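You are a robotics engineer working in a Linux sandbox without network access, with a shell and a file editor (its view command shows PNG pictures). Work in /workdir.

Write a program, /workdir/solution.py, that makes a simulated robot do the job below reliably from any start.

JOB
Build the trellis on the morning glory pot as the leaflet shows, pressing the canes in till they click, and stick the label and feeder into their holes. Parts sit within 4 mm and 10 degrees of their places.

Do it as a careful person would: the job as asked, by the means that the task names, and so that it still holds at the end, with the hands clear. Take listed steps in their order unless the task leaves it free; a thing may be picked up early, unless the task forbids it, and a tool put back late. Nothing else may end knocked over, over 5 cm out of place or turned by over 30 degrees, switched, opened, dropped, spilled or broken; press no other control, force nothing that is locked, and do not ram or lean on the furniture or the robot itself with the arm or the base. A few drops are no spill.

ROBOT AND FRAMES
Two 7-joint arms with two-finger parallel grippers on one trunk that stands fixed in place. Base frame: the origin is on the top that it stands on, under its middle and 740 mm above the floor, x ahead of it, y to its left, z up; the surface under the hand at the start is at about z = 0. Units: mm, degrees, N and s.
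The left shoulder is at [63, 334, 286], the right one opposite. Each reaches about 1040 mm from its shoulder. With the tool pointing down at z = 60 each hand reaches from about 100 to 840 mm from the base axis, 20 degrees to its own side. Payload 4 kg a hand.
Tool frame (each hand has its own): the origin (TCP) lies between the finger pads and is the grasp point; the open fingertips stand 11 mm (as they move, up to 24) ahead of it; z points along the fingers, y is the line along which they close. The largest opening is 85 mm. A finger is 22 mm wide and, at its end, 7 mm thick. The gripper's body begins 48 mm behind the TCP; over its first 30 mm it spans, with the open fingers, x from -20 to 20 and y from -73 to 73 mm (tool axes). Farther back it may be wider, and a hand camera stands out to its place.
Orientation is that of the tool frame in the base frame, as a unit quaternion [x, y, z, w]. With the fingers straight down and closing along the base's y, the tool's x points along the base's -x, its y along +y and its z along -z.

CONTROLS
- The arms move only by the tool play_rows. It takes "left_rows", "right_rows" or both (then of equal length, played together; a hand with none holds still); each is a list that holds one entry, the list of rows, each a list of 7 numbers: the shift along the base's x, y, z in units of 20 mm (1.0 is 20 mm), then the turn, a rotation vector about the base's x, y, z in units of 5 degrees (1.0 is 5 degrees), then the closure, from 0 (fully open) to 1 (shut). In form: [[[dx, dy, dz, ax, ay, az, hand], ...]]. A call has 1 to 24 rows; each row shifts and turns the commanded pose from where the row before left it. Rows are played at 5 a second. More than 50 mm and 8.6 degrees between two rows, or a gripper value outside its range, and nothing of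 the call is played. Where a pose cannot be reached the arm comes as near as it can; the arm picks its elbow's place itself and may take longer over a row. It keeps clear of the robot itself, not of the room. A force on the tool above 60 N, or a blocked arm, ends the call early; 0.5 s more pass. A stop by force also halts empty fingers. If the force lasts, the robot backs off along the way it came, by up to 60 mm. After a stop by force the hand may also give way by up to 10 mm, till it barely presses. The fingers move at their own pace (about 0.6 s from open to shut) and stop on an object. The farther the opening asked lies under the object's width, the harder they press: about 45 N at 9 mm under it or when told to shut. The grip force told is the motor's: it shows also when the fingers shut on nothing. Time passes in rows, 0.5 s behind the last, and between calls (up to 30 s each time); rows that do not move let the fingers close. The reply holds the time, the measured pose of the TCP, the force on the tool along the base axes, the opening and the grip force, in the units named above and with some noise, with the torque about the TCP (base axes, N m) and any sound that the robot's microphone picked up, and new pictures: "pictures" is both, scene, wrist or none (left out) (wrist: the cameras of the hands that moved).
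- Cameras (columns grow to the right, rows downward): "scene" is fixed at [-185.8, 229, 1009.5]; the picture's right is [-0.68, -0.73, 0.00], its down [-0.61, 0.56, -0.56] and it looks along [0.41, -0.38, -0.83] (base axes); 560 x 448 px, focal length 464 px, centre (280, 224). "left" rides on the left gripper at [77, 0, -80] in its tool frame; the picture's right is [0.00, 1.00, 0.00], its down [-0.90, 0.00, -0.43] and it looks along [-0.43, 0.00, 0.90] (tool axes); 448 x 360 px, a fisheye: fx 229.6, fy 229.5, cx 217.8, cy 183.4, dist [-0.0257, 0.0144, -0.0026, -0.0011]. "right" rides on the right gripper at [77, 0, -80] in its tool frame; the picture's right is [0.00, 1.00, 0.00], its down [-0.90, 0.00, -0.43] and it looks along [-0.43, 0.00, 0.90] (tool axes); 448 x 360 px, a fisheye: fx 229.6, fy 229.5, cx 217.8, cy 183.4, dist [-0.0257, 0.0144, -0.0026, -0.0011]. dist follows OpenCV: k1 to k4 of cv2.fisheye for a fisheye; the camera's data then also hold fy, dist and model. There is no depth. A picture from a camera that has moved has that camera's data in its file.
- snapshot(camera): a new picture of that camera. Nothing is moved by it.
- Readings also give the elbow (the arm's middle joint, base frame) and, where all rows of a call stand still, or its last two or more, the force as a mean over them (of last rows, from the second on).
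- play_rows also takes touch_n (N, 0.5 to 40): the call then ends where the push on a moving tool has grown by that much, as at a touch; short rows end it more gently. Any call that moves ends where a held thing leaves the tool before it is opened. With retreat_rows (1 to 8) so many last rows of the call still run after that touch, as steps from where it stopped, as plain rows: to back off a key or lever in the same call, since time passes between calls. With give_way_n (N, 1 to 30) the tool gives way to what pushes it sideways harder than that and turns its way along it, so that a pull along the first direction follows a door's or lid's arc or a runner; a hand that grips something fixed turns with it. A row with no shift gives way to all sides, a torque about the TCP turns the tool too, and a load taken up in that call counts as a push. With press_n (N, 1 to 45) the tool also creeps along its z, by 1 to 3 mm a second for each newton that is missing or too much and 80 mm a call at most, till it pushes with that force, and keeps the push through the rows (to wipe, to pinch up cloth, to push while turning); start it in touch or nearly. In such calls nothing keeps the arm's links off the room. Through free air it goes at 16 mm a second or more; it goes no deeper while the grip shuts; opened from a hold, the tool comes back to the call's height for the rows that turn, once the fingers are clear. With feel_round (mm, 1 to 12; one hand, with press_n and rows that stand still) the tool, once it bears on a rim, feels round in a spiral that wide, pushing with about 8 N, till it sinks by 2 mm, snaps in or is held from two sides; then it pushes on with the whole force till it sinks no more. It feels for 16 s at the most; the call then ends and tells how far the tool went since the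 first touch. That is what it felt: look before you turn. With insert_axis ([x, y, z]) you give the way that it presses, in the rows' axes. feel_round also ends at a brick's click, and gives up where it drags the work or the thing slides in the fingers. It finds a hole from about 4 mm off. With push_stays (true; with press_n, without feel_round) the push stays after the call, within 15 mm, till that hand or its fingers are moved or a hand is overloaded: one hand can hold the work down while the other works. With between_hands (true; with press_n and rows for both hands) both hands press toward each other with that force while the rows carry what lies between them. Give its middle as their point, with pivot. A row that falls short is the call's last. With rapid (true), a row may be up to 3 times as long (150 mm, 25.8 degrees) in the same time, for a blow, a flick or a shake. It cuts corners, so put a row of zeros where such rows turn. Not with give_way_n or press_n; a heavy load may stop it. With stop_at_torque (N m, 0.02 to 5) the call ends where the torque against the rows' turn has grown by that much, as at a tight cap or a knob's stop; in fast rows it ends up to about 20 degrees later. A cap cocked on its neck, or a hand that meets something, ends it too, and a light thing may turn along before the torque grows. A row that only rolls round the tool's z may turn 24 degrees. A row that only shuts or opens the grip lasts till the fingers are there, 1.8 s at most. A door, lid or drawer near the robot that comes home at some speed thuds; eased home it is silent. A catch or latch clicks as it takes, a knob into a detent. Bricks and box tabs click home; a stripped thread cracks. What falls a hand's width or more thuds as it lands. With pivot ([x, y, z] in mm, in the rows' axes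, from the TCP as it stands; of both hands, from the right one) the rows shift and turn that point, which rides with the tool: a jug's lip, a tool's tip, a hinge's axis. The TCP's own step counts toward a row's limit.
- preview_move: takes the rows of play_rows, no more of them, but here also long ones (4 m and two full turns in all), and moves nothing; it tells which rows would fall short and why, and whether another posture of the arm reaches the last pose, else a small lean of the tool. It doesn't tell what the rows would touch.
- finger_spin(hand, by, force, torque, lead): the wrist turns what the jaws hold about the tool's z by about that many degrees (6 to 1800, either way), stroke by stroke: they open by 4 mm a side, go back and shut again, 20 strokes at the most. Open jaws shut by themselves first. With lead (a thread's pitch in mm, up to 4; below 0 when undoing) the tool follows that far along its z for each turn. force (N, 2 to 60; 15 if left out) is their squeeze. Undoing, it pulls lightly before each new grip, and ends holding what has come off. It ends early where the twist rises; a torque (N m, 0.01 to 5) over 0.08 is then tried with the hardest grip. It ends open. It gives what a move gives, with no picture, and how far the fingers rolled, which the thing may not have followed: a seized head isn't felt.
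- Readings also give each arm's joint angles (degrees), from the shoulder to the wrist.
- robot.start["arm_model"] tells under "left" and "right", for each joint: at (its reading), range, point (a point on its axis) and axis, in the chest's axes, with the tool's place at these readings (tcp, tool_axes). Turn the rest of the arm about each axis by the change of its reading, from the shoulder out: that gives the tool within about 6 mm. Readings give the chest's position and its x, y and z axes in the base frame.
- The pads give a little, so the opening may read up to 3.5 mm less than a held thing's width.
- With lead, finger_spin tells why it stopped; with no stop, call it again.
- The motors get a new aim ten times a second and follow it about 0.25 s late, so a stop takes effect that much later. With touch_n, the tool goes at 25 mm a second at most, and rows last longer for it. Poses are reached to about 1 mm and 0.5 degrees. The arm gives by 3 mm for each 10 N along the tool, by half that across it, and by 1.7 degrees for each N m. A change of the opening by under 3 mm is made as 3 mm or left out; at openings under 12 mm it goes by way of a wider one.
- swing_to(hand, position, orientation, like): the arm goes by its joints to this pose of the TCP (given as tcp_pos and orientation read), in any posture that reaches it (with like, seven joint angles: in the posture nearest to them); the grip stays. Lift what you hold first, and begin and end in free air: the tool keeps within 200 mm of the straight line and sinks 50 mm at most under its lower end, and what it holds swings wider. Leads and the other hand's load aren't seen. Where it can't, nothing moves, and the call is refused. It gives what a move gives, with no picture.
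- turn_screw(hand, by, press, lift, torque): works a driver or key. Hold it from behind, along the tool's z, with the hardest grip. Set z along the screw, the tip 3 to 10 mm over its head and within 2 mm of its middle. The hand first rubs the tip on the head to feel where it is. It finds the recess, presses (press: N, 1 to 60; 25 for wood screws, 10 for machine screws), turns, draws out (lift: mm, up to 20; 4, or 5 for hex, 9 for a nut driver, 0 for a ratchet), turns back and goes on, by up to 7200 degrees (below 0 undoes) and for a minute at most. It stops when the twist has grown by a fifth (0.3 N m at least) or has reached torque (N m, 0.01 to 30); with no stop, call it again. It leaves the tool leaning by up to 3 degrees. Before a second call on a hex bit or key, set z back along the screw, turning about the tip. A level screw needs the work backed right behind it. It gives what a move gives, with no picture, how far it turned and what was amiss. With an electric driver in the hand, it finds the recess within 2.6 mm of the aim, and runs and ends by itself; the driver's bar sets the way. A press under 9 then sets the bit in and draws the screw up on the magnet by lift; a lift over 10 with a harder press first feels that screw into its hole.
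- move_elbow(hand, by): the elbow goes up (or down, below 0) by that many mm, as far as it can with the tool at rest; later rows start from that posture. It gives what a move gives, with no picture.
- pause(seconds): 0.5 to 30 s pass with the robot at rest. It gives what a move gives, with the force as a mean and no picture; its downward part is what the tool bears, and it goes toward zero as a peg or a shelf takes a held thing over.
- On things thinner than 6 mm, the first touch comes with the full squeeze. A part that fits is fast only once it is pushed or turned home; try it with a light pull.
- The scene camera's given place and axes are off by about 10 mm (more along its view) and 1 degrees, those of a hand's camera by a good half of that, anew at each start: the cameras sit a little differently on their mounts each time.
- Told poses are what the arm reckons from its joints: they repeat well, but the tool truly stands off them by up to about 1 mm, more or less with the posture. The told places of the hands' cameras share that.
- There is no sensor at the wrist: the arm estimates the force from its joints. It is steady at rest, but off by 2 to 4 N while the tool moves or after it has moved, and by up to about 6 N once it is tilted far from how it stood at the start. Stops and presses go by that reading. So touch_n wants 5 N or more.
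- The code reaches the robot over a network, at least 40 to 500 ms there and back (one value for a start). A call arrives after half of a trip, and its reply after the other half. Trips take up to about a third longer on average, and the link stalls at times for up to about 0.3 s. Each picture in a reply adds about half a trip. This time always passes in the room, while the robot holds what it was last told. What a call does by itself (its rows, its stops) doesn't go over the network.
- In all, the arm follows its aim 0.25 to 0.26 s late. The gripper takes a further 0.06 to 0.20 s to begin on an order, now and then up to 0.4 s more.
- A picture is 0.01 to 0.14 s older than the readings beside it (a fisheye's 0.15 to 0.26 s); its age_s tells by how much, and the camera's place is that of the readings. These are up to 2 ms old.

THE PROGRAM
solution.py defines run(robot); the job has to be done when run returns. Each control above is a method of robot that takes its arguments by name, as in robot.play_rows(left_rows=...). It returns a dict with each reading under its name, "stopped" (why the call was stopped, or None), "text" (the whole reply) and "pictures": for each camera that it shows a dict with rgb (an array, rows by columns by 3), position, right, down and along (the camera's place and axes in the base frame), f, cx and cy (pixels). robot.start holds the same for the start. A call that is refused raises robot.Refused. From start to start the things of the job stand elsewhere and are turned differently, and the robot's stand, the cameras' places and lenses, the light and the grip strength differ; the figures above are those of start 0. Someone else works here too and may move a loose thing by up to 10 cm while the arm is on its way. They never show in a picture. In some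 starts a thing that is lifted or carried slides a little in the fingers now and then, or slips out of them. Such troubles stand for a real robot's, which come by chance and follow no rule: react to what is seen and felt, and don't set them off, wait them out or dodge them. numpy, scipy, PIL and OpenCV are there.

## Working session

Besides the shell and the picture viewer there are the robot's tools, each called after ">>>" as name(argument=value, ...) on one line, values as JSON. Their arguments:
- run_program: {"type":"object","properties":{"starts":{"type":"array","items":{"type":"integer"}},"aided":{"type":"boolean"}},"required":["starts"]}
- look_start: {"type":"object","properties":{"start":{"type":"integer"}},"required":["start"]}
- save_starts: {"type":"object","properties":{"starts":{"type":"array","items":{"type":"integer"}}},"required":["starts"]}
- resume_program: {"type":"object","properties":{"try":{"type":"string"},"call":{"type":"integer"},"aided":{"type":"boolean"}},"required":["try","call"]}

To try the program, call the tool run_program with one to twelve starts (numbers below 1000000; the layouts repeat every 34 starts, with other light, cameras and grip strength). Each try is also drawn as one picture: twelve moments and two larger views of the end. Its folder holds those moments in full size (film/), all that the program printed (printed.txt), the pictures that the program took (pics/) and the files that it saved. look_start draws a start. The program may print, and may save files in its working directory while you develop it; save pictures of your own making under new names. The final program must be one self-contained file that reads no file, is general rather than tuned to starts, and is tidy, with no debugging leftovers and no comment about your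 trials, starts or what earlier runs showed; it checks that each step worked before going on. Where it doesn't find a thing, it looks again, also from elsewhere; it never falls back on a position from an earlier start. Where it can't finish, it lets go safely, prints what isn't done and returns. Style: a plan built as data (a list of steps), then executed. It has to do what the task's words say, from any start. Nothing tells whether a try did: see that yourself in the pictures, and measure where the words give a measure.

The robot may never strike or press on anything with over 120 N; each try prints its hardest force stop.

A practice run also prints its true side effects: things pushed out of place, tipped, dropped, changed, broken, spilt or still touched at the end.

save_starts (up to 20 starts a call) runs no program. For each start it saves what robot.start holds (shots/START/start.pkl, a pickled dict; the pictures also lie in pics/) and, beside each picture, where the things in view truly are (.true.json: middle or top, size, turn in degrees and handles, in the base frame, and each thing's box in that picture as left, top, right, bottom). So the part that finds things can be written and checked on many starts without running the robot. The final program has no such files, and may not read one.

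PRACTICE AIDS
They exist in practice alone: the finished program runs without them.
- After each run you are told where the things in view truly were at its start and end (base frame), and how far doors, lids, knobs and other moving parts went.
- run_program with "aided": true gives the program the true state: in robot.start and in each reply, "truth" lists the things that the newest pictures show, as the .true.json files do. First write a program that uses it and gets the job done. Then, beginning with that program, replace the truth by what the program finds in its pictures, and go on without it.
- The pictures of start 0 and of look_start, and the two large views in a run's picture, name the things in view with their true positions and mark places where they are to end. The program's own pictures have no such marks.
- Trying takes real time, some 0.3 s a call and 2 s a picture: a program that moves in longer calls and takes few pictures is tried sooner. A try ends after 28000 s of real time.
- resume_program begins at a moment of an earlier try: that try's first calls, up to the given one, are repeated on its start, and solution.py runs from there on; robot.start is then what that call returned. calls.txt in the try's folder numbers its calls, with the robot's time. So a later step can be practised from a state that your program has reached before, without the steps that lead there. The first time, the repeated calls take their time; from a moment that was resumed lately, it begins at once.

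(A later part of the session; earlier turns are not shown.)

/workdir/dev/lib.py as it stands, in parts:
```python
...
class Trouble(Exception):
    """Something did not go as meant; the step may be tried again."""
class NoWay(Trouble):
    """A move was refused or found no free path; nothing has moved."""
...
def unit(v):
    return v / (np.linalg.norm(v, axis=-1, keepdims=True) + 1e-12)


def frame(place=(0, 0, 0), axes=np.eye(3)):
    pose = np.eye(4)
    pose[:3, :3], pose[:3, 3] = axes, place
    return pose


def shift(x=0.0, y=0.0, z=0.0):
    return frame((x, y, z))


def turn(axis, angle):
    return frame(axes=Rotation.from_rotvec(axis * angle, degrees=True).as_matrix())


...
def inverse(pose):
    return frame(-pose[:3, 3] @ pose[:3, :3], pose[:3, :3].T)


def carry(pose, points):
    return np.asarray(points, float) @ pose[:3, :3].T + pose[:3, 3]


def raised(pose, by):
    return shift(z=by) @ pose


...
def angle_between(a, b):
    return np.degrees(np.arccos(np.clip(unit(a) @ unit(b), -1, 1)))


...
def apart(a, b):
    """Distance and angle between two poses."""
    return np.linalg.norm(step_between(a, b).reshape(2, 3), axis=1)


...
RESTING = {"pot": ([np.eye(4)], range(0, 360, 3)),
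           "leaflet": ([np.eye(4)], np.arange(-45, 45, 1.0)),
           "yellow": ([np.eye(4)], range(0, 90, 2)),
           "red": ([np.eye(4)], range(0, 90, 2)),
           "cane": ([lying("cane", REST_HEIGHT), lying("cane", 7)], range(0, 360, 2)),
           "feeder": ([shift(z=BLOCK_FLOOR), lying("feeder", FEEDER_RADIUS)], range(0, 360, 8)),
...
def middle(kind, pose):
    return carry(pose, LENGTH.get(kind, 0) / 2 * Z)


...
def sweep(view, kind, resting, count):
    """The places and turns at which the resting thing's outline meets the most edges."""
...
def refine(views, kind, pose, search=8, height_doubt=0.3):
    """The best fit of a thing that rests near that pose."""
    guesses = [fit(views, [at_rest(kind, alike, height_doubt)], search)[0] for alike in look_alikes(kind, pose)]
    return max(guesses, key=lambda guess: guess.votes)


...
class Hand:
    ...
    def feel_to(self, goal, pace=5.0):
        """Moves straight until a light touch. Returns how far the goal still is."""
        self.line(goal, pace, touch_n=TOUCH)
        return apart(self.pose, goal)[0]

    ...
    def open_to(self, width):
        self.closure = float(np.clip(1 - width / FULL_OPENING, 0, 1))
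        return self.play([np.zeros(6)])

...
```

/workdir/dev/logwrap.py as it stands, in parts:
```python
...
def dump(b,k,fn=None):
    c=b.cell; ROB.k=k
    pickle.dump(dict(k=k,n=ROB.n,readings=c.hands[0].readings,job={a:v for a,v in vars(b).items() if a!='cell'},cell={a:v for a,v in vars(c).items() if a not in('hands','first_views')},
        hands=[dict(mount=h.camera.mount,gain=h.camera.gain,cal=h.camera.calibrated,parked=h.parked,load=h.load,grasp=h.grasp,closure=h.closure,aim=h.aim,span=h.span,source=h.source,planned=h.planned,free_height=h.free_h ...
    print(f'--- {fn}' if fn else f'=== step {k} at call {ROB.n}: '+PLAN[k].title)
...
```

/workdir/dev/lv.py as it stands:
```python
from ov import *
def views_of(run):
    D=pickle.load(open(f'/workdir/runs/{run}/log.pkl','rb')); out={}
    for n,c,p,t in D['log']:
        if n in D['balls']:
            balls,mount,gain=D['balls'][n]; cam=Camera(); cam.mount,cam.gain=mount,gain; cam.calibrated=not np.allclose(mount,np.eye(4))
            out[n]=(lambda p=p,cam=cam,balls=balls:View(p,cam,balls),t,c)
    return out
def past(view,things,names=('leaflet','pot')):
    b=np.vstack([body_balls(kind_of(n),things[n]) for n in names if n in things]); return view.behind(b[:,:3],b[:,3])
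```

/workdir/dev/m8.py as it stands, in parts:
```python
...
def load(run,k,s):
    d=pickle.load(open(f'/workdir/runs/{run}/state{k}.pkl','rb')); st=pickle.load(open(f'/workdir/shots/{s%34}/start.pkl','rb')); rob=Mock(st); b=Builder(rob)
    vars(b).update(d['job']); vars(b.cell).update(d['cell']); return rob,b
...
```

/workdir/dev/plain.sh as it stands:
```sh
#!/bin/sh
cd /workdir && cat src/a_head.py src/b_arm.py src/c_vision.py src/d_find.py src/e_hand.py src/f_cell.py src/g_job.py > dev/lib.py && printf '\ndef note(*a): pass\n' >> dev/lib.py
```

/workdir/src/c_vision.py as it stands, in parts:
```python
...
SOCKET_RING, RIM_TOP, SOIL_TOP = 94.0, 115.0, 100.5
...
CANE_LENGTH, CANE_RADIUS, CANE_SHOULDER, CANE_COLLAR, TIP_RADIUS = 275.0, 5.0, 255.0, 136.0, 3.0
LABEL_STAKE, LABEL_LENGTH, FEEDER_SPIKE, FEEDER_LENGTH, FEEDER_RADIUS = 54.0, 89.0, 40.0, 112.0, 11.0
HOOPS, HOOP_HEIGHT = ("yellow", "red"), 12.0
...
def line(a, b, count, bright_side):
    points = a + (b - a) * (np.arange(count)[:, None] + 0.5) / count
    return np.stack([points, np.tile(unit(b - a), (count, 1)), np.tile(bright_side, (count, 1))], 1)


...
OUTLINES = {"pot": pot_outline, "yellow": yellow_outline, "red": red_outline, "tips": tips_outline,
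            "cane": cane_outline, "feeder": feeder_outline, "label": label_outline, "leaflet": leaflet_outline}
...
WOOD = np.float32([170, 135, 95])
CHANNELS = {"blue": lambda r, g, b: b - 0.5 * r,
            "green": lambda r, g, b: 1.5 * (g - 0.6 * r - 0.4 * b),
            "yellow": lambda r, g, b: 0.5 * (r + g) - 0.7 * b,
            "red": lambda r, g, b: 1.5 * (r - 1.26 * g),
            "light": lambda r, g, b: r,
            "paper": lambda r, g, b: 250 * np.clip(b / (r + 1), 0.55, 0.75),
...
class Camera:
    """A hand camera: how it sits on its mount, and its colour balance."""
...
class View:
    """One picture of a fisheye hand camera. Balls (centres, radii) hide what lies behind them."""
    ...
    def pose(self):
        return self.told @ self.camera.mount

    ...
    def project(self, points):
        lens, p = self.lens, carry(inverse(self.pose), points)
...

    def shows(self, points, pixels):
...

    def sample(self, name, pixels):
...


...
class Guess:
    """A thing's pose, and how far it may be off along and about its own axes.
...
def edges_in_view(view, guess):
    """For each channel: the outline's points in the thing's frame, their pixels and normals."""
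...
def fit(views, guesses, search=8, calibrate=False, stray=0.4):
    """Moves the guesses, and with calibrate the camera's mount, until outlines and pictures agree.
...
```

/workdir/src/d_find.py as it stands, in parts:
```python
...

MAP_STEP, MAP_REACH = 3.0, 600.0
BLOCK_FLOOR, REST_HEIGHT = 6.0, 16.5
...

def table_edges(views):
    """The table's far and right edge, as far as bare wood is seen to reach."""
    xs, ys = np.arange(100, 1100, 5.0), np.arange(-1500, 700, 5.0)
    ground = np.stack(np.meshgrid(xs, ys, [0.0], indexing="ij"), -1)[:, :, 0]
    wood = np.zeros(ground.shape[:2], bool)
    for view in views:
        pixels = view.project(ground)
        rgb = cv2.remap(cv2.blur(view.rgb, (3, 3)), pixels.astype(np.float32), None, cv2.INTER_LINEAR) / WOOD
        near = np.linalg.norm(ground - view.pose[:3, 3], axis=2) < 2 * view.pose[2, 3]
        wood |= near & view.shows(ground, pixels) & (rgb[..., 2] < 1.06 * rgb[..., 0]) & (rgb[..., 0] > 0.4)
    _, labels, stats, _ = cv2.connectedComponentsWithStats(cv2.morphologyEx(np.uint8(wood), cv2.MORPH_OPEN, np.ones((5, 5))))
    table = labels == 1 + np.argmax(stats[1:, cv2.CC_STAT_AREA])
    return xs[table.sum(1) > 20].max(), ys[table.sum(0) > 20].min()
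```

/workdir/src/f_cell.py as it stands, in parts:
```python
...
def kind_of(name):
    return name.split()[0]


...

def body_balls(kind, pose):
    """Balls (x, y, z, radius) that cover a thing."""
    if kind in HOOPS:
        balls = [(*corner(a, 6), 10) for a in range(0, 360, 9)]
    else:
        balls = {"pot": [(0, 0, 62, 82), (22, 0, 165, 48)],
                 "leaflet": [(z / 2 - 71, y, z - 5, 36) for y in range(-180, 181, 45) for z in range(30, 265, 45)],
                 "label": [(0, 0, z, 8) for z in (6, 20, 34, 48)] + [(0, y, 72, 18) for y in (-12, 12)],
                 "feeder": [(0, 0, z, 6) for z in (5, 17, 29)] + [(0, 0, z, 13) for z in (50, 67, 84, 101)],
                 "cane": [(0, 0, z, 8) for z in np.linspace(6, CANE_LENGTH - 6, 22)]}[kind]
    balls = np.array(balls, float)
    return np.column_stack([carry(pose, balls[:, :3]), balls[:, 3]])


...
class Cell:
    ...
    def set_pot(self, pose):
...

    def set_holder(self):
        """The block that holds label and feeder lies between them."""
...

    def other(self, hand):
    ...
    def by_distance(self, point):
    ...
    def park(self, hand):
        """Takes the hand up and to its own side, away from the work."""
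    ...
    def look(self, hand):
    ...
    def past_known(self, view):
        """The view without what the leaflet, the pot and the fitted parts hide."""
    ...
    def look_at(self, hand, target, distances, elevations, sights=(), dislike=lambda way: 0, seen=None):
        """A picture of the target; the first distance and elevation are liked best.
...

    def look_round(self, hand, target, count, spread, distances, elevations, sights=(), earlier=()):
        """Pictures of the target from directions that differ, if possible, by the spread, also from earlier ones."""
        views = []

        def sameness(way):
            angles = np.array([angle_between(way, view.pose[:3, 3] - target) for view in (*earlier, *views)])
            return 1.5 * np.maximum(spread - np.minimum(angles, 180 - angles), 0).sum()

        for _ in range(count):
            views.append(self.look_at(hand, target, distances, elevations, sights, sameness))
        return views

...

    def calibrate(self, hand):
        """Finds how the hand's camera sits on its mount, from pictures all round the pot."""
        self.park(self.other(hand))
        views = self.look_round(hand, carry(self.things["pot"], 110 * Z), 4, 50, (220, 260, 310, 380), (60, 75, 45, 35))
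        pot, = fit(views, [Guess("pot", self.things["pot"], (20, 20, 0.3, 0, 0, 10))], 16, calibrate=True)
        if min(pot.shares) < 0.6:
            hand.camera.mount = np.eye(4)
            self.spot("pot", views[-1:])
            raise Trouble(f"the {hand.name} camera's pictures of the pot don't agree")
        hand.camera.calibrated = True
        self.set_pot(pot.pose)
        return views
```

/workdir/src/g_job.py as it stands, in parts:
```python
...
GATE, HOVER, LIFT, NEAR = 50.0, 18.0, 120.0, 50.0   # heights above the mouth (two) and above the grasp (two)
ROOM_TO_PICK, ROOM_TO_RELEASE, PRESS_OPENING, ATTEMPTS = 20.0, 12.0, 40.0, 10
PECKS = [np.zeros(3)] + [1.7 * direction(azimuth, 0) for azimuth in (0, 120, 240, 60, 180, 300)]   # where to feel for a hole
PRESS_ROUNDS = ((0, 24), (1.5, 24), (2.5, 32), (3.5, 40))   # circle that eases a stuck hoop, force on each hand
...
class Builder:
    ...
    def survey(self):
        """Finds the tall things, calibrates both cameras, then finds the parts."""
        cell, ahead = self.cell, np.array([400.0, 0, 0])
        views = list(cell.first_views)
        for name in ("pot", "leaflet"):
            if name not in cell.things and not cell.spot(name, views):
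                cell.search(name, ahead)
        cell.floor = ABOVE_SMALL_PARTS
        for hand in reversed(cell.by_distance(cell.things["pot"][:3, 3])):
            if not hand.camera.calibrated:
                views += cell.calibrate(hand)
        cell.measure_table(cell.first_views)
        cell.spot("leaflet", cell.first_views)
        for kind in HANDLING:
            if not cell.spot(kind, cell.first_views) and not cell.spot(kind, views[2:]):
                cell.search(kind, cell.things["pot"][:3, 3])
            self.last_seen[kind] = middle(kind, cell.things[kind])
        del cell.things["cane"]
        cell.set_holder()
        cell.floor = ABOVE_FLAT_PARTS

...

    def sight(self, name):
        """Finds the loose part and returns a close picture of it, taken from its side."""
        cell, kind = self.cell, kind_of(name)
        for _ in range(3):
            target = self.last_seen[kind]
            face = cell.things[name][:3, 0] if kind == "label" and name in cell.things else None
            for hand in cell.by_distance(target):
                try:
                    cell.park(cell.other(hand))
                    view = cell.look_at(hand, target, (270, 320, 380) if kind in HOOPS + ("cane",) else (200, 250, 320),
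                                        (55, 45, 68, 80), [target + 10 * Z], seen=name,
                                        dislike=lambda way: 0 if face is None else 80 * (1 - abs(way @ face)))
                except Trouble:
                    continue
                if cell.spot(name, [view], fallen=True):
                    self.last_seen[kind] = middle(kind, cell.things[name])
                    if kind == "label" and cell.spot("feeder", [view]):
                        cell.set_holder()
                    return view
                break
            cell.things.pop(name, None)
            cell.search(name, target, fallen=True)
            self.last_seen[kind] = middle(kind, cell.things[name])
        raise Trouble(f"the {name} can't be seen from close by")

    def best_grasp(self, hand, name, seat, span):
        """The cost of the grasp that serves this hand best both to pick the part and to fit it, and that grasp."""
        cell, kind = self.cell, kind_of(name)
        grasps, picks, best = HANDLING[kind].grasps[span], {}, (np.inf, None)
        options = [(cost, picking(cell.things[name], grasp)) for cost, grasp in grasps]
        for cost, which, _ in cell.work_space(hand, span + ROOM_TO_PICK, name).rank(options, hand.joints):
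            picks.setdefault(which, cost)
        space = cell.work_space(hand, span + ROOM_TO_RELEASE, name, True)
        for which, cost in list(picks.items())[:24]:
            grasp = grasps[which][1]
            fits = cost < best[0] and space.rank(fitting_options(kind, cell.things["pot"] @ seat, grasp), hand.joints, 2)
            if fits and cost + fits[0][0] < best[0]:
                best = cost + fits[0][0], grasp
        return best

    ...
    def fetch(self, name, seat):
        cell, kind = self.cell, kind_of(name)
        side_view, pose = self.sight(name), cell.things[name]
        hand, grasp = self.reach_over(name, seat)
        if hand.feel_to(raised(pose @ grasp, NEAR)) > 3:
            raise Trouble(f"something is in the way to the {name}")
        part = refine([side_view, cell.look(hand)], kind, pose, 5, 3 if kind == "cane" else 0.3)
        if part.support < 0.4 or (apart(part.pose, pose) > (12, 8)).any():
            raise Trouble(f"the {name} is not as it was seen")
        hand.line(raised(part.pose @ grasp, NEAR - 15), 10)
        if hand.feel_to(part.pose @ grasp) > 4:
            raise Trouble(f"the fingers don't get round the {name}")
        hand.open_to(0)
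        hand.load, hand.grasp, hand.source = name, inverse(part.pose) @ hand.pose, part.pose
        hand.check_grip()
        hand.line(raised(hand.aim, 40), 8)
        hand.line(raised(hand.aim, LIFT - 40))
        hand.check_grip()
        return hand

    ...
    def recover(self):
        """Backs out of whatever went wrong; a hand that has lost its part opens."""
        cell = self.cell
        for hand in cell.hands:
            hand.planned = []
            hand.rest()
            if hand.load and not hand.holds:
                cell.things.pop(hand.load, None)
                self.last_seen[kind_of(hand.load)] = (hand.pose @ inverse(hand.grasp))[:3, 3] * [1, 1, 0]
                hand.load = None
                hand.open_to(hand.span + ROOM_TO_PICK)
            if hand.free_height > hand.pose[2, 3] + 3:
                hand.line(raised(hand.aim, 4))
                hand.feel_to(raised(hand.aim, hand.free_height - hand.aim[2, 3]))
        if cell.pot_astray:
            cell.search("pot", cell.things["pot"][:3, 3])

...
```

View /workdir/v/a.png

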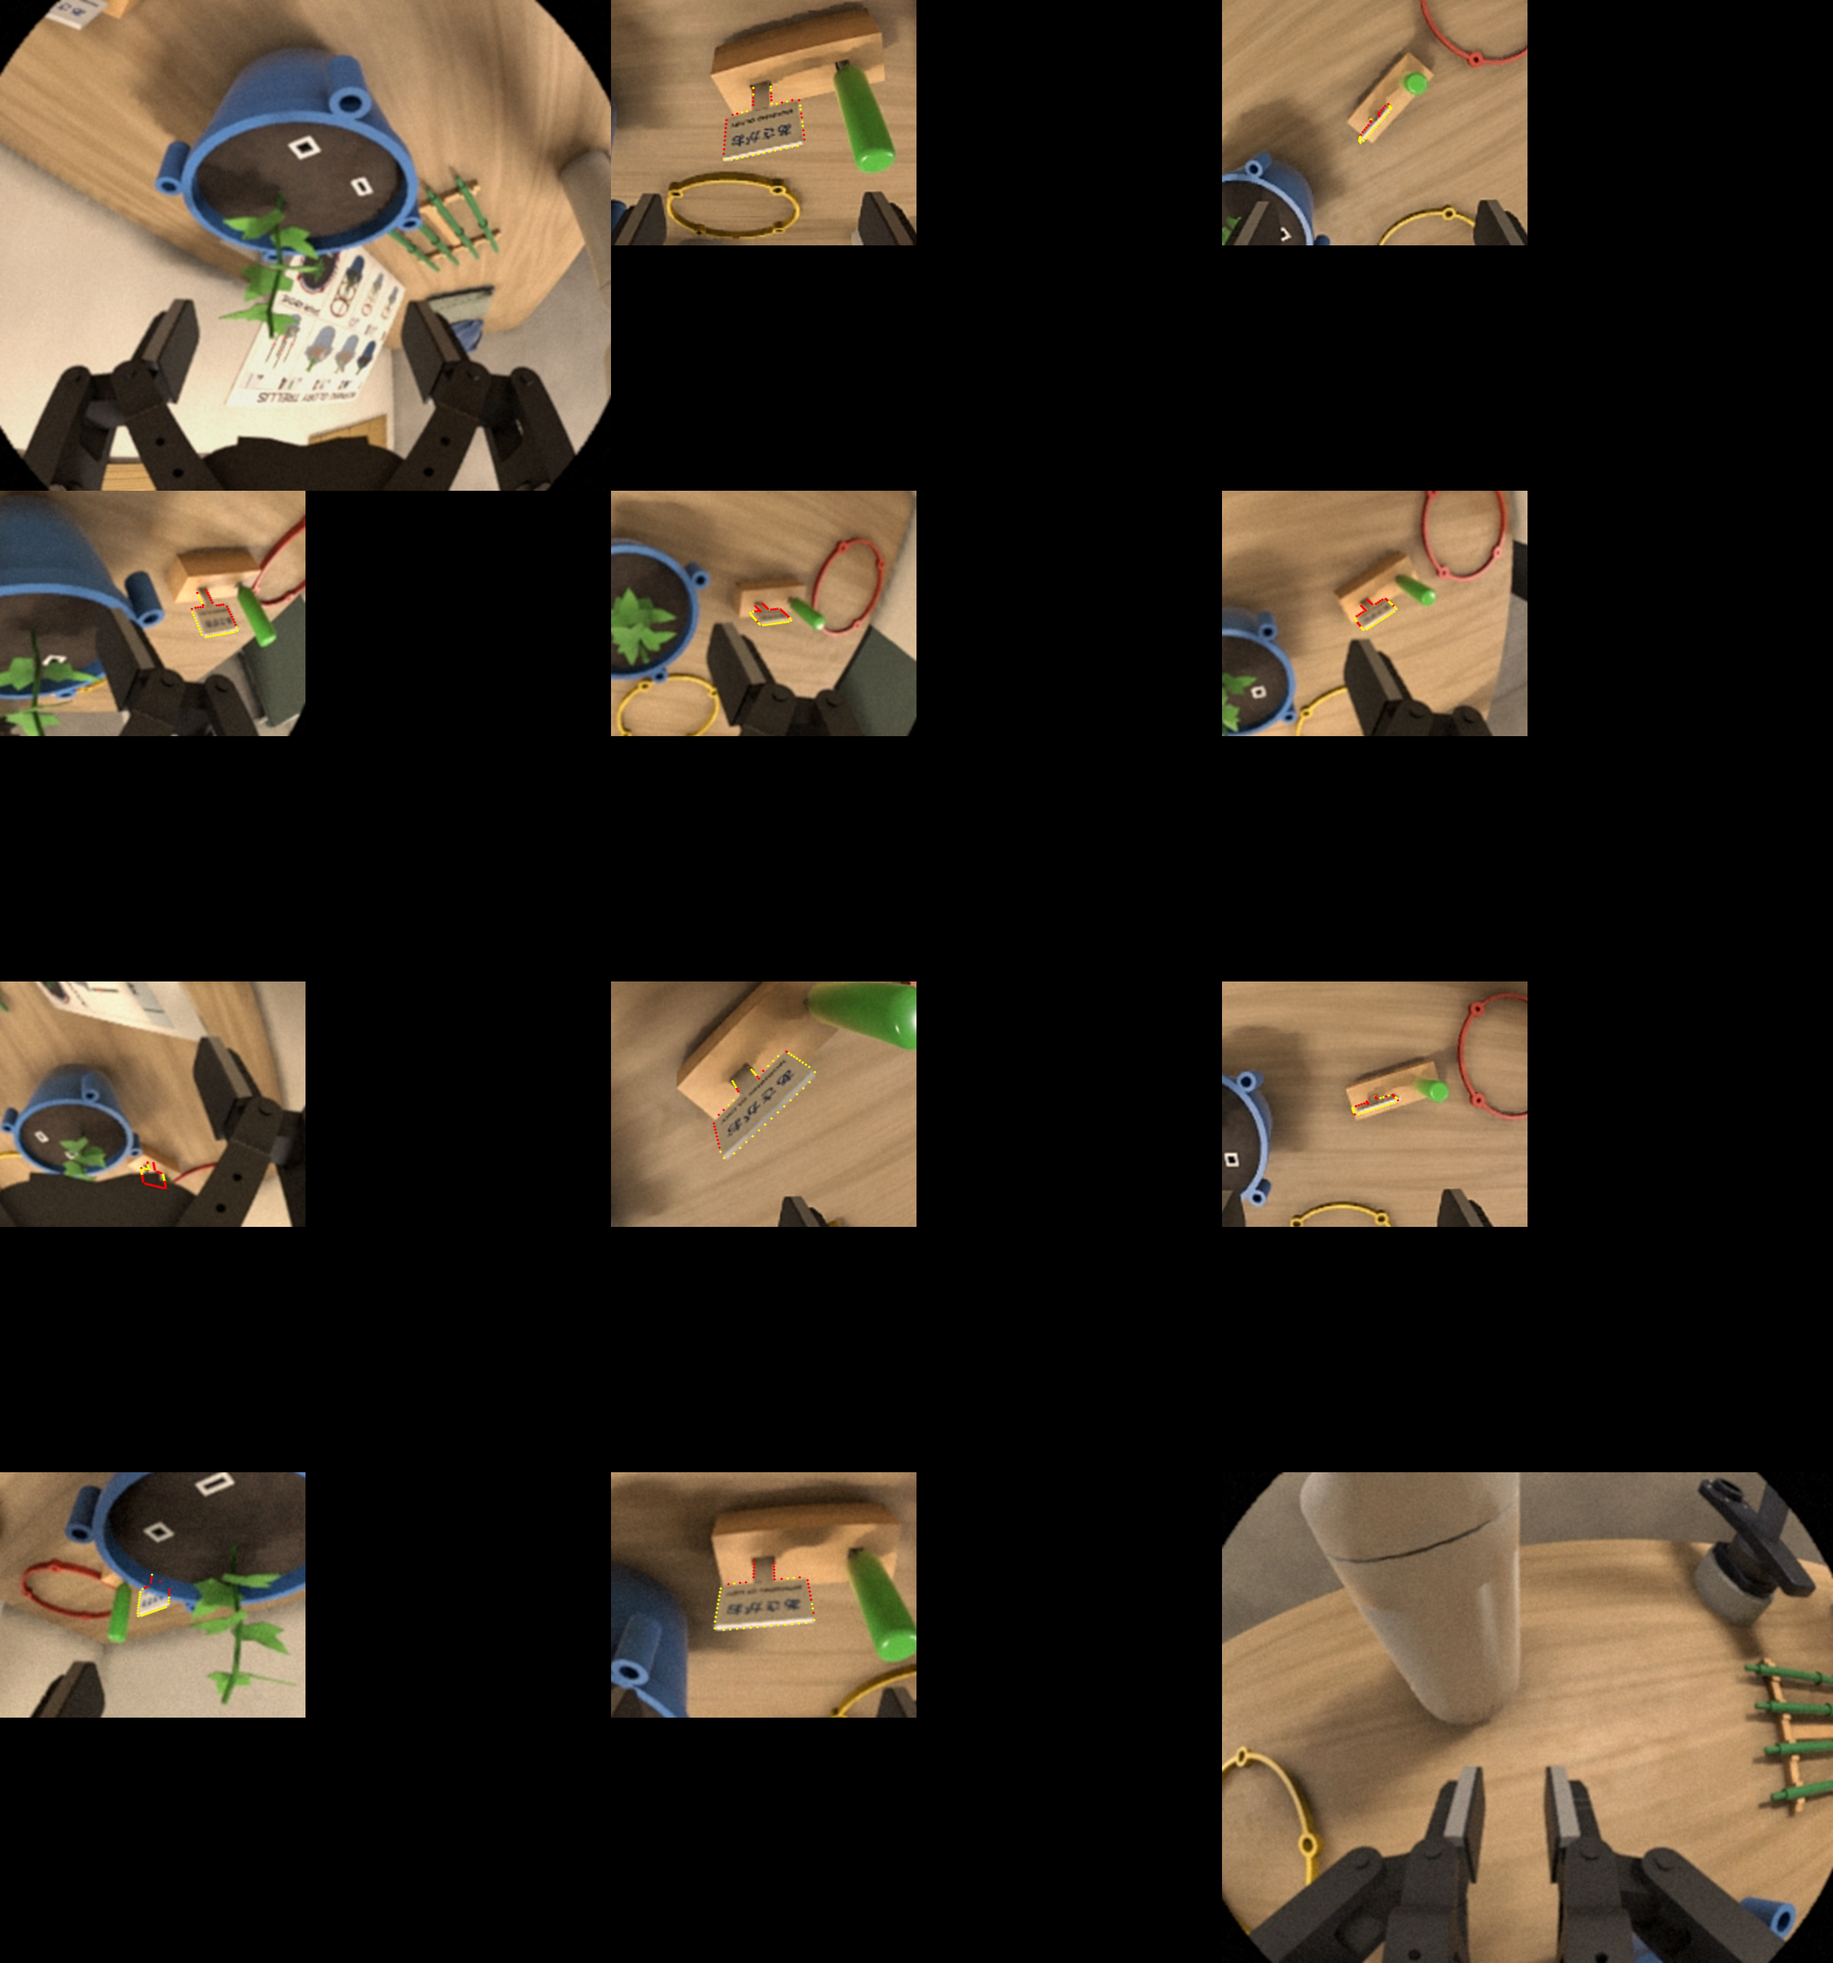

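```bash
cd /workdir/dev && export OMP_NUM_THREADS=1 OPENBLAS_NUM_THREADS=1 && cat > x_d.py <<'E'
from lv import *
import glob,os
# collect views of the label standing in its block
out=[]
for run in sorted(glob.glob('/workdir/runs/03[3-6]_*')):
    if not os.path.exists(run+'/log.pkl') or not os.path.exists(run+'/state1.pkl'): continue
    D=pickle.load(open(run+'/log.pkl','rb'))
    if 'balls' not in D: continue
    st=pickle.load(open(run+'/state1.pkl','rb')); th=st['cell']['things']; H=dict(zip(('left','right'),st['hands']))
    for n,c,p,t in D['log']:
        T=[a for a in t or [] if a['name']=='plant label']
        if n not in D['balls'] or n>130: continue
        true=shift(*T[0]['centre'][:2],6)@turn(Z,T[0]['yaw']+90) if T and abs(T[0]['centre'][2]-51)<2 and T[0]['tilt']<2 else None
        if true is None and (T and T[0]['centre'][2]<112 or T and T[0]['centre'][2]>118): continue
        out.append(dict(run=run[-11:].strip('/s'),n=n,p=p,balls=D['balls'][n][0],mount=H[c]['mount'],gain=D['balls'][n][2],true=true,th=th))
pickle.dump(out,open('labelviews.pkl','wb')); print(len(out),sum(o['true'] is not None for o in out))
E
python3 x_d.py; cat >> lv.py <<'E'
def lview(o):
    cam=Camera(); cam.mount,cam.gain,cam.calibrated=o['mount'],o['gain'],True
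    return past(View(o['p'],cam,o['balls']),o['th'])
E
cat > x_e.py <<'E'
from lv import *
for o in pickle.load(open('labelviews.pkl','rb')):
    if o['true'] is None: continue
    v=lview(o); e=carry(inverse(o['true']),v.pose[:3,3])-[0,0,72]; face=abs(unit(e)[0])
    if face<.45 or np.linalg.norm(e)>330: continue
    g=refine([v],'label',o['true'],4,1)
    if g.votes<10: continue
    P=carry(g.pose,[(0,y,z) for y in(-23,23) for z in(58,64,70,76,82)]); Q=carry(g.pose,[(0,y,z) for y in(-29,29) for z in(64,70,76,82)]); S=carry(g.pose,[(0,0,z) for z in(38,42,46,50)])
    col=lambda P:np.median(cv2.remap(v.rgb,v.project(P)[None].astype('f4'),None,1)[0],0).round()
    print(o['run'],o['n'],'side',int(np.sign((v.pose[:3,3]-g.pose[:3,3])[0])),f'{g.support:.2f}',col(P),'bg',col(Q),'stake',col(S))
E
python3 x_e.py | sort -k5 | awk 'NR<=14 || NR%5==0' | head -34
```

```text
225 188
036_start10 105 side 1 0.45 [162. 138. 104.] bg [185. 151. 110.] stake [129. 105.  75.]
036_start10 47 side 1 0.51 [155. 131.  97.] bg [183. 146. 104.] stake [138. 110.  78.]
036_start13 49 side 1 0.57 [160. 134.  98.] bg [136. 106.  74.] stake [141. 111.  81.]
035_start2 45 side 1 0.70 [169. 145. 109.] bg [179. 145. 105.] stake [151. 125.  93.]
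035_start8 47 side -1 0.87 [187. 173. 156.] bg [189. 154. 109.] stake [196. 177. 161.]
035_start12 45 side -1 0.89 [174. 156. 138.] bg [206. 167. 120.] stake [189. 169. 149.]
036_start14 38 side -1 0.94 [155. 136. 112.] bg [126.  95.  65.] stake [131. 111.  94.]
036_start14 48 side -1 0.94 [179. 162. 142.] bg [195. 158. 111.] stake [180. 161. 139.]
035_start15 43 side -1 0.96 [197. 183. 168.] bg [200. 163. 116.] stake [200. 181. 164.]
036_start1 47 side -1 0.96 [221. 208. 191.] bg [192. 163. 117.] stake [198. 183. 164.]
035_start15 26 side -1 0.98 [163. 146. 127.] bg [141. 110.  75.] stake [145. 127. 111.]
035_start7 41 side -1 0.98 [184. 169. 147.] bg [176. 145. 102.] stake [146. 131. 114.]
036_start10 18 side -1 0.98 [202. 182. 161.] bg [188. 150. 108.] stake [171. 151. 135.]
036_start5 80 side -1 0.98 [211. 190. 169.] bg [170. 135.  94.] stake [193. 171. 152.]
035_start2 92 side -1 0.98 [219. 204. 186.] bg [188. 154. 108.] stake [203. 185. 165.]
036_start14 34 side -1 1.00 [152. 132. 113.] bg [158. 121.  79.] stake [145. 125. 108.]
035_start3 48 side -1 1.00 [185. 169. 152.] bg [183. 147. 103.] stake [191. 172. 155.]
036_start6 30 side -1 1.00 [202. 182. 159.] bg [169. 135.  93.] stake [181. 162. 144.]
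035_start7 27 side -1 1.00 [221. 202. 181.] bg [167. 133.  94.] stake [195. 175. 155.]
036_start6 48 side -1 1.00 [243. 230. 214.] bg [207. 170. 122.] stake [220. 203. 186.]
```

```bash
cd /workdir/dev && export OMP_NUM_THREADS=1 OPENBLAS_NUM_THREADS=1 && cat > x_f.py <<'E'
from lv import *
R=[]; t0=time.time()
O=pickle.load(open('labelviews.pkl','rb'))[int(sys.argv[1])::2]
for o in O:
    v=lview(o)
    for k,r in enumerate(RESTING['label'][0]):
        for p in sweep(v,'label',r,4):
            g=refine([v],'label',p,2,1); e=carry(inverse(g.pose),v.pose[:3,3])-[0,0,72]
            err=np.linalg.norm(middle('label',g.pose)-middle('label',o['true'])) if o['true'] is not None else 999
            px=np.vstack([x[2] for x in edges_in_view(v,g)] or [np.zeros((3,2))]); area=cv2.contourArea(cv2.convexHull(px.astype('f4')))
            R.append((o['run'],o['n'],k,g.support,g.votes,abs(unit(e)[0]),np.linalg.norm(e),area,err,*g.pose[:2,3]))
pickle.dump(R,open(f'xf{sys.argv[1]}.pkl','wb')); print(len(O),time.time()-t0)
E
python3 x_f.py 0 & python3 x_f.py 1; wait; cat > x_g.py <<'E'
import pickle
R=pickle.load(open('xf0.pkl','rb'))+pickle.load(open('xf1.pkl','rb'))
F=[r for r in R if r[8]>15 and r[3]>.6 and r[4]>=28]; print('false',len(F))
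for r in sorted(F,key=lambda r:-r[7])[:16]: print(r[0],r[1],r[2],'sup %.2f v%d face %.2f d %.0f area %.0f err %.0f at %.0f %.0f'%r[3:])
T=[r for r in R if r[8]<=15 and r[3]>.75 and r[4]>=28]; print('true',len(T),[sum(r[7]>a for r in T) for a in(50,100,150,200,300)],[sum(r[5]>a for r in T) for a in(.1,.2,.3,.4)])
print([sum(r[7]>a for r in F) for a in(50,100,150,200,300)],[sum(r[5]>a for r in F) for a in(.1,.2,.3,.4)])
E
python3 x_g.py
```

```text
113 94.83953213691711
112 95.1996545791626
false 251
035_start7 45 1 sup 0.62 v46 face 0.63 d 301 area 1291 err 113 at 699 -314
036_start13 29 1 sup 0.64 v37 face 0.93 d 313 area 1171 err 232 at 228 -231
035_start0 10 1 sup 0.62 v35 face 0.95 d 317 area 1169 err 249 at 275 -94
036_start13 96 0 sup 0.70 v37 face 0.02 d 100 area 1099 err 440 at 201 -25
036_start13 96 0 sup 0.74 v39 face 0.02 d 102 area 1052 err 443 at 202 -21
036_start14 38 1 sup 0.64 v47 face 0.75 d 402 area 1004 err 440 at 291 284
035_start12 29 1 sup 0.64 v47 face 0.72 d 415 area 833 err 293 at 279 39
036_start14 12 1 sup 0.78 v45 face 0.77 d 380 area 803 err 333 at 391 219
036_start1 34 1 sup 0.61 v36 face 0.78 d 388 area 795 err 292 at 375 211
035_start11 5 1 sup 0.62 v37 face 0.74 d 410 area 790 err 107 at 506 29
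036_start1 23 1 sup 0.62 v43 face 0.71 d 406 area 774 err 337 at 316 -105
036_start10 18 1 sup 0.65 v48 face 0.59 d 418 area 769 err 93 at 471 -134
035_start15 34 1 sup 0.64 v37 face 0.74 d 405 area 767 err 94 at 505 -18
036_start5 117 0 sup 0.72 v38 face 0.02 d 118 area 764 err 457 at 320 315
035_start2 27 1 sup 0.62 v46 face 0.69 d 426 area 763 err 375 at 277 -98
035_start2 77 1 sup 0.61 v45 face 0.85 d 480 area 750 err 227 at 288 -273
true 97 [97, 97, 95, 94, 91] [np.int64(82), np.int64(77), np.int64(70), np.int64(64)]
[232, 173, 149, 100, 64] [np.int64(105), np.int64(85), np.int64(83), np.int64(75)]
```

```bash
cd /workdir && python3 - <<'E'
def sub(f,a,b):
    s=open(f).read(); assert s.count(a)==1,(f,a,s.count(a)); open(f,'w').write(s.replace(a,b))
s=open('src/d_find.py').read()
a=s.index('MAP_STEP, MAP_REACH'); b=s.index('def table_edges')
s=s[:a]+'''MAP_STEP, MAP_REACH, NEARBY = 3.0, 600.0, 150.0
BLOCK_FLOOR, REST_HEIGHT = 6.0, 16.5
LENGTH = {"cane": CANE_LENGTH, "feeder": FEEDER_LENGTH, "label": LABEL_LENGTH}


def propped(width, slope):
    """Tilts a thing that is that wide along x about its middle, and keeps its low end on the table."""
    return shift(z=width / 2 * abs(np.sin(np.radians(slope)))) @ turn(Y, slope)


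def lying(kind, height, slope=0):
    """A long part on its side: its x points up."""
    return raised(propped(LENGTH[kind], slope), height) @ turn(Y, -90) @ shift(z=-LENGTH[kind] / 2)


# For each kind: how it rests as supplied, the turns to try that at, and how it may rest after a fall.
FALLEN_HOOP = [propped(2 * SOCKET_RING, slope) for slope in (5, 12, 20, 30, 40)]
RESTING = {"pot": (np.eye(4), range(0, 360, 3), []),
           "leaflet": (np.eye(4), range(-45, 45), []),
           "yellow": (np.eye(4), range(0, 90, 2), FALLEN_HOOP),
           "red": (np.eye(4), range(0, 90, 2), FALLEN_HOOP),
           "cane": (lying("cane", REST_HEIGHT), range(0, 360, 2),
                    [lying("cane", 7, slope) for slope in (0, 8, -8, 18, -18, 30, -30)]),
           "feeder": (shift(z=BLOCK_FLOOR), range(0, 360, 8),
                      [lying("feeder", FEEDER_RADIUS, slope) for slope in (0, 22, -22)]),
           "label": (shift(z=BLOCK_FLOOR), range(0, 360, 6),
                     [lying("label", 1.5, slope) for slope in (0, 25, -25, 40, -40)] + [lying("label", 37.5)])}
LEAST_VOTES = {"pot": 110, "leaflet": 26, "yellow": 80, "red": 65, "cane": 62, "feeder": 28, "label": 28}


def middle(kind, pose):
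    return carry(pose, LENGTH.get(kind, 0) / 2 * Z)


def at_rest(kind, pose, height_doubt=1.0, tilt_doubt=0.5):
    """A guess for a thing that rests somewhere near that pose."""
    up = np.abs(pose[2, :3]) > 0.7
    in_block = kind in LENGTH and up[2] and pose[2, 3] < 30
    return Guess(kind, pose, (*np.where(up, height_doubt, 15), *np.where(up, 8, tilt_doubt)),
                 37 if in_block else -np.inf)


def sweep(view, kind, resting, turns, count, near=None):
    """The places and turns at which the resting thing's outline meets the most edges."""
    centre, reach = (view.pose[:3, 3], MAP_REACH) if near is None else (near, NEARBY + LENGTH.get(kind, 200) / 2)
    offsets = np.arange(-reach, reach, MAP_STEP)
    ground = np.stack(np.meshgrid(centre[0] + offsets, centre[1] + offsets, [0.0], indexing="ij"), -1)[:, :, 0]
    maps, pairs, margin = {}, [], 90

    def map_of(channel, level):
        if (channel, level) not in maps:
            points = ground + level * MAP_STEP * Z
            pixels = view.project(points)
            values, seen = view.sample(channel, pixels), view.shows(points, pixels)
            plain = CHANNELS[channel](*WOOD)
            maps[channel, level] = np.pad(np.where(seen, values - plain, 0), margin).astype(np.int16)
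        return maps[channel, level]

    standing = kind in LENGTH and resting[2, 2] > 0.7
    eye = carry(inverse(resting), (-300 * standing, 0, 400))
    for channel, edge in OUTLINES[kind](eye):
        edge = edge[carry(resting, edge[:, 0])[:, 2] > at_rest(kind, resting).hidden_below]
        pairs += [(channel, carry(resting, [point + 2.5 * toward, point - 2.5 * toward]))
                  for point, _, toward in edge[::1 + len(edge) // 60]]
    best, best_yaw = np.full(ground.shape[:2], -1, np.int16), np.zeros(ground.shape[:2])
    for yaw in turns:
        score, spin = np.zeros_like(best), turn(Z, yaw)
        for channel, pair in pairs:
            bright, dark = (map_of(channel, k)[margin + i:, margin + j:][:len(best), :len(best)]
                            for i, j, k in np.round(carry(spin, pair) / MAP_STEP).astype(int))
            score += cv2.min(cv2.max(cv2.subtract(bright, dark), -20), 20)
        best_yaw[score > best], best = yaw, np.maximum(best, score)
    poses = []
    for _ in range(count):
        i, j = np.unravel_index(np.argmax(best), best.shape)
        poses.append(frame(ground[i, j]) @ turn(Z, best_yaw[i, j]) @ resting)
        along = poses[-1][1::-1, 2] * LENGTH.get(kind, 0) / MAP_STEP
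        cv2.line(best, *(np.int32((j, i) + s * along).tolist() for s in (1, -1)), -1, 18)
    return poses


def look_alikes(kind, pose):
    """Poses that are easily taken for this one."""
    if kind == "pot":
        return [pose @ turn(Z, a) for a in (0, 90, 180, 270)]
    if kind in HOOPS and pose[2, 2] < 0.999:
        return [pose @ turn(Z, a) for a in range(0, 90, 6)]
    if kind == "cane":
        return [pose, pose @ shift(z=CANE_LENGTH) @ turn(X, 180)]
    return [pose]


def refine(views, kind, pose, search, *doubts):
    """The best fit of a thing that rests near that pose."""
    guesses = [fit(views, [at_rest(kind, alike, *doubts)], search)[0] for alike in look_alikes(kind, pose)]
    return max(guesses, key=lambda guess: guess.votes)


def is_clear(view, guess, share):
    """Whether enough of the outline is seen. Any thin line would pass for a label seen from its edge."""
    sight = unit(view.pose[:3, 3] - middle(guess.kind, guess.pose))
    edgewise = guess.kind == "label" and abs(sight @ guess.pose[:3, 0]) < 0.15
    return guess.support > share and guess.votes >= LEAST_VOTES[guess.kind] and not edgewise


def find(views, kind, near=None, fallen=False):
    """The pose of the clearest thing of that kind, or None."""
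    supplied, turns, after_fall = RESTING[kind]
    guesses = [(view, refine([view], kind, pose, 2, 1 if view.camera.calibrated else 6))
               for view in views for pose in sweep(view, kind, supplied, turns, 4, near)]
    clear = [guess for view, guess in guesses if is_clear(view, guess, 0.75)]
    if fallen and not any(guess.support > 0.9 for guess in clear):
        for view, resting in itertools.product(views, after_fall):
            for pose in sweep(view, kind, resting, range(0, 360, 3), 2, near):
                guess, = fit([view], [refine([view], kind, pose, 3, 10, 8)], 0)
                clear += [guess] if is_clear(view, guess, 0.8) else []
    return max(clear, key=lambda guess: guess.votes * guess.support ** 2).pose if clear else None


'''+s[b:]
open('src/d_find.py','w').write(s)

f='src/f_cell.py'
sub(f,'''def body_balls(kind, pose):''','''def sameness(way, target, views, spread):
    """A cost for looking at the target from a direction that differs by less than the spread from earlier ones."""
    angles = np.array([angle_between(way, view.pose[:3, 3] - target) for view in views])
    return 1.5 * np.maximum(spread - np.minimum(angles, 180 - angles), 0).sum()


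def body_balls(kind, pose):''')
s=open(f).read()
a=s.index('    def look_round('); b=s.index('    def calibrate(')
s=s[:a]+'''    def look_round(self, hand, target, count, spread, *wishes, earlier=()):
        """Pictures of the target from directions that differ, also from those of earlier ones."""
        views = []
        for _ in range(count):
            views.append(self.look_at(hand, target, *wishes, dislike=lambda way: sameness(way, target, [*earlier, *views], spread)))
        return views

    def look_with_either(self, target, *wishes):
        for hand in self.by_distance(target):
            with suppress(NoWay):
                if not hand.load:
                    self.park(self.other(hand))
                    return self.look_at(hand, target, *wishes)
        raise NoWay("no hand can get a view")

    def spot(self, name, views, near=None, fallen=False):
        """Notes where the thing is if the views show it."""
        kind = kind_of(name)
        found = find(views if kind in ("pot", "leaflet") else list(map(self.past_known, views)), kind, near, fallen)
        if found is not None and kind == "pot":
            self.set_pot(found)
        elif found is not None:
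            self.things[name] = found
        return found is not None

    def search(self, name, near, fallen=False):
        """Looks over the table, place by place, until the thing is found."""
        places = [np.array([x, y, 0.0]) for x in (250, self.walls[0] - 180) for y in np.arange(self.walls[1] + 220, 600, 280)]
        for place in [near * [1, 1, 0]] + sorted(places, key=lambda place: np.linalg.norm(place - near)):
            with suppress(NoWay):
                if self.spot(name, [self.look_with_either(place, (420, 500, 580), (70, 80, 55))], fallen=fallen):
                    return
        raise Trouble(f"the {name} is not to be seen")

'''+s[b:]
open(f,'w').write(s)

f='src/g_job.py'
s=open(f).read()
a=s.index('    def sight('); b=s.index('    def best_grasp(')
s=s[:a]+'''    def sight(self, name):
        """Finds the loose part and returns a close picture of it, taken from its side."""
        cell, kind, views = self.cell, kind_of(name), []
        distances = (200, 250, 320) if kind in ("label", "feeder") else (270, 320, 380)

        def dislike(way):
            shape = {"label": 80 * abs(way @ pose[:3, 1]) + 50 * way[0], "cane": 30 * abs(way @ pose[:3, 2])}
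            return shape.get(kind, 0) + sameness(way, target, views, 50)

        for attempt in range(6):
            pose = self.last_seen[kind]
            target = middle(kind, pose)
            view = cell.look_with_either(target, distances, (55, 45, 68, 80), [target + 10 * Z], dislike, name)
            views.append(view)
            unmoved = name in cell.things and fit([cell.past_known(view)], [at_rest(kind, pose)])[0]
            if unmoved and is_clear(view, unmoved, 0.75 if attempt == 0 else 0.45):
                cell.things[name] = unmoved.pose
            elif not cell.spot(name, [view], target, fallen=True):
                if attempt % 2:
                    cell.things.pop(name, None)
                    cell.search(name, target, fallen=True)
                    self.last_seen[kind], views = cell.things[name], []
                continue
            self.last_seen[kind] = cell.things[name]
            if kind == "label" and cell.spot("feeder", [view], target):
                cell.set_holder()
            return view
        raise Trouble(f"the {name} can't be seen from close by")

'''+s[b:]
open(f,'w').write(s)
sub(f,"            self.last_seen[kind] = middle(kind, cell.things[kind])\n","            self.last_seen[kind] = cell.things[kind]\n")
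sub(f,'''        part = refine([side_view, cell.look(hand)], kind, pose, 5, 3 if kind == "cane" else 0.3)
        if part.support < 0.4 or (apart(part.pose, pose) > (12, 8)).any():
            raise Trouble(f"the {name} is not as it was seen")
''','''        views = [side_view, cell.look(hand)]
        part = max((refine(views, kind, pose, search, 3, 3) for search in (4, 14)), key=lambda guess: guess.votes)
        if part.support < 0.4:
            del cell.things[name]
            raise Trouble(f"the {name} is not where it was seen")
        cell.things[name] = self.last_seen[kind] = part.pose
        if (apart(part.pose @ grasp, pose @ grasp) > (15, 8)).any():
            raise Trouble(f"the {name} lies otherwise than it seemed")
''')
sub(f,'''                self.last_seen[kind_of(hand.load)] = (hand.pose @ inverse(hand.grasp))[:3, 3] * [1, 1, 0]
''','''                kind, pose = kind_of(hand.load), hand.pose @ inverse(hand.grasp)
                self.last_seen[kind] = raised(pose, 25 - middle(kind, pose)[2])
''')
sub(f,"ROOM_TO_PICK, ROOM_TO_RELEASE, PRESS_OPENING, ATTEMPTS = 20.0, 12.0, 40.0, 10\n","ROOM_TO_PICK, ROOM_TO_RELEASE, PRESS_OPENING, ATTEMPTS = 20.0, 12.0, 40.0, 10\n")
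sub(f,'''        hand.line(raised(part.pose @ grasp, NEAR - 15), 10)
        if hand.feel_to(part.pose @ grasp) > 4:
            raise Trouble(f"the fingers don't get round the {name}")
''','''        for room in (ROOM_TO_PICK, ROOM_TO_PICK / 2):
            hand.line(raised(part.pose @ grasp, NEAR - 15), 10)
            hand.open_to(hand.span + room)
            if hand.feel_to(part.pose @ grasp) < 4:
                break
        else:
            raise Trouble(f"the fingers don't get round the {name}")
''')
E
grep -n "look_round(" src/*.py | cut -c1-220; dev/plain.sh; cd dev; export OMP_NUM_THREADS=1 OPENBLAS_NUM_THREADS=1; cat > x_h.py <<'E'
from lv import *
import glob
TRUE={'label':'plant label','feeder':'plant feeder','cane':'green cane','yellow':'yellow hoop','red':'red hoop'}
for run in sys.argv[1:]:
    V=views_of(run)
    for name,mode,held,ns,th in pickle.load(open(f'/workdir/runs/{run}/drops.pkl','rb')):
        k=kind_of(name); near=middle(k,held); s=f'{run[4:]} {name} {mode}'
        for n in ns:
            v=past(V[n][0](),th); t0=time.time(); p=find([v],k,near,True); T=[a for a in V[n][1] if a['name']==TRUE[k]]
            if p is None: s+=f' | NONE {time.time()-t0:.0f}s'; continue
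            m=middle(k,p)+(6*p[:3,2] if k in HOOPS else 0); a=min(T,key=lambda a:np.linalg.norm(a['centre']-m))
            s+=f" | err {(m-a['centre']).round()} tilt {angle_between(p[:3,2],Z):.0f}/{a['tilt']} {time.time()-t0:.0f}s"
        print(s)
E
python3 x_h.py 036_start{1,5,6} > /tmp/a.txt & python3 x_h.py 036_start{10,13,14}; wait; cat /tmp/a.txt
```

```text
src/f_cell.py:183:    def look_round(self, hand, target, count, spread, *wishes, earlier=()):
src/f_cell.py:220:        views = self.look_round(hand, carry(self.things["pot"], 110 * Z), 4, 50, (220, 260, 310, 380), (60, 75, 45, 35))
src/g_job.py:220:            views = cell.look_round(watcher, mouth + 10 * Z, 2, 55, (230, 270, 320, 380), (35, 25, 50, 20))
src/g_job.py:222:            views = cell.look_round(watcher, mouth + 28 * Z, 2, 65, (170, 210, 260, 320), (35, 25, 50), [mouth + 21 * Z, mouth + 58 * Z])
src/g_job.py:384:            views += cell.look_round(watcher, middle(kind, place), 1, 50, (260, 320, 380), (35, 50, 25), earlier=views)
start10 feeder low | err [-1. -1. -0.] tilt 1/2 0s | err [-0. -1.  0.] tilt 1/2 0s
start10 cane 1 low | err [-3.  2. -1.] tilt 90/90 0s | err [-0.  1. -1.] tilt 90/90 0s
start10 cane 1 low | err [-1.  0. -1.] tilt 90/90 0s | err [-0. -0.  0.] tilt 90/90 0s
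start10 yellow low | err [-0. -1. -1.] tilt 0/0 0s | err [-0. -1. -0.] tilt 0/0 0s
start10 red low | err [-1. -0.  0.] tilt 0/0 0s | err [-0. -1. -0.] tilt 0/0 0s
start13 feeder lift | NONE 1s | err [ 3. -1. -0.] tilt 0/5 1s
start13 cane 1 low | err [ 1. -1. -1.] tilt 90/90 0s | err [-0. -2. -1.] tilt 90/90 0s
start13 cane 1 way | err [ 0. -1. -2.] tilt 90/90 0s | err [-1. -1. -1.] tilt 90/90 0s
start13 yellow low | err [ 0.  1. -0.] tilt 0/0 0s | err [ 1.  2. -1.] tilt 0/0 0s
start13 red low | err [1. 1. 1.] tilt 0/0 0s | err [1. 1. 1.] tilt 0/0 0s
start14 label way | NONE 1s | NONE 1s
start14 feeder low | err [ 0. -2.  0.] tilt 1/3 0s | err [-0. -2. -0.] tilt 1/3 1s
start14 cane 1 way | err [-0. -1. -1.] tilt 90/90 0s | err [ 0.  0. -1.] tilt 90/90 0s
start14 cane 1 way | err [-0. -1. -1.] tilt 90/90 0s | err [ 1. -1. -1.] tilt 90/90 0s
start14 yellow lift | err [-2.  0. -1.] tilt 0/0 0s | err [-1.  0. -1.] tilt 0/0 0s
start14 red lift | err [ 1. -1.  0.] tilt 0/0 0s | err [-0. -1.  1.] tilt 0/0 0s
start1 label lift | NONE 1s | err [ 3.  5. -1.] tilt 0/7 1s
start1 feeder low | err [ 0. -2. -0.] tilt 0/4 1s | err [ 1. -0.  1.] tilt 1/4 1s
start1 cane 1 low | err [-3.  1. -1.] tilt 90/90 0s | err [ 0.  2. -2.] tilt 90/90 0s
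start1 cane 1 way | err [-2.  1. -2.] tilt 90/90 0s | err [ 1.  1. -1.] tilt 90/90 0s
start1 yellow way | err [ 2.  0. -0.] tilt 0/0 0s | err [ 2.  0. -0.] tilt 0/0 0s
start1 red way | err [-1. -1.  0.] tilt 0/0 0s | err [-0. -0.  1.] tilt 0/0 0s
start5 label way | NONE 1s | err [ 1.  3. -1.] tilt 0/0 1s
start5 feeder low | err [-1. -3. -0.] tilt 1/4 1s | err [-4. -4. -0.] tilt 1/4 1s
start5 cane 1 way | err [ 1. -0. -1.] tilt 90/90 0s | err [ 1. -1. -1.] tilt 90/90 0s
start5 cane 1 way | err [-0. -1. -2.] tilt 90/90 0s | err [ 1. -1. -1.] tilt 90/90 0s
start5 red way | err [-0. -2.  0.] tilt 11/11 3s | err [-0. -2.  1.] tilt 12/11 3s
start6 label lift | NONE 1s | err [-3.  1. -1.] tilt 1/5 1s
start6 feeder way | err [1. 2. 0.] tilt 0/5 1s | err [1. 2. 0.] tilt 1/5 1s
start6 cane 1 way | err [ 0. -1. -1.] tilt 90/90 0s | err [ 1. -1. -1.] tilt 90/90 0s
start6 cane 1 way | err [ 1. -1.  0.] tilt 90/90 0s | err [ 1. -2. -1.] tilt 90/90 0s
start6 yellow lift | err [-1. -2. -1.] tilt 0/0 0s | err [-0. -1. -1.] tilt 0/0 0s
start6 red lift | err [-1. -1. -1.] tilt 0/0 0s | err [-1. -1. -0.] tilt 0/0 0s
```

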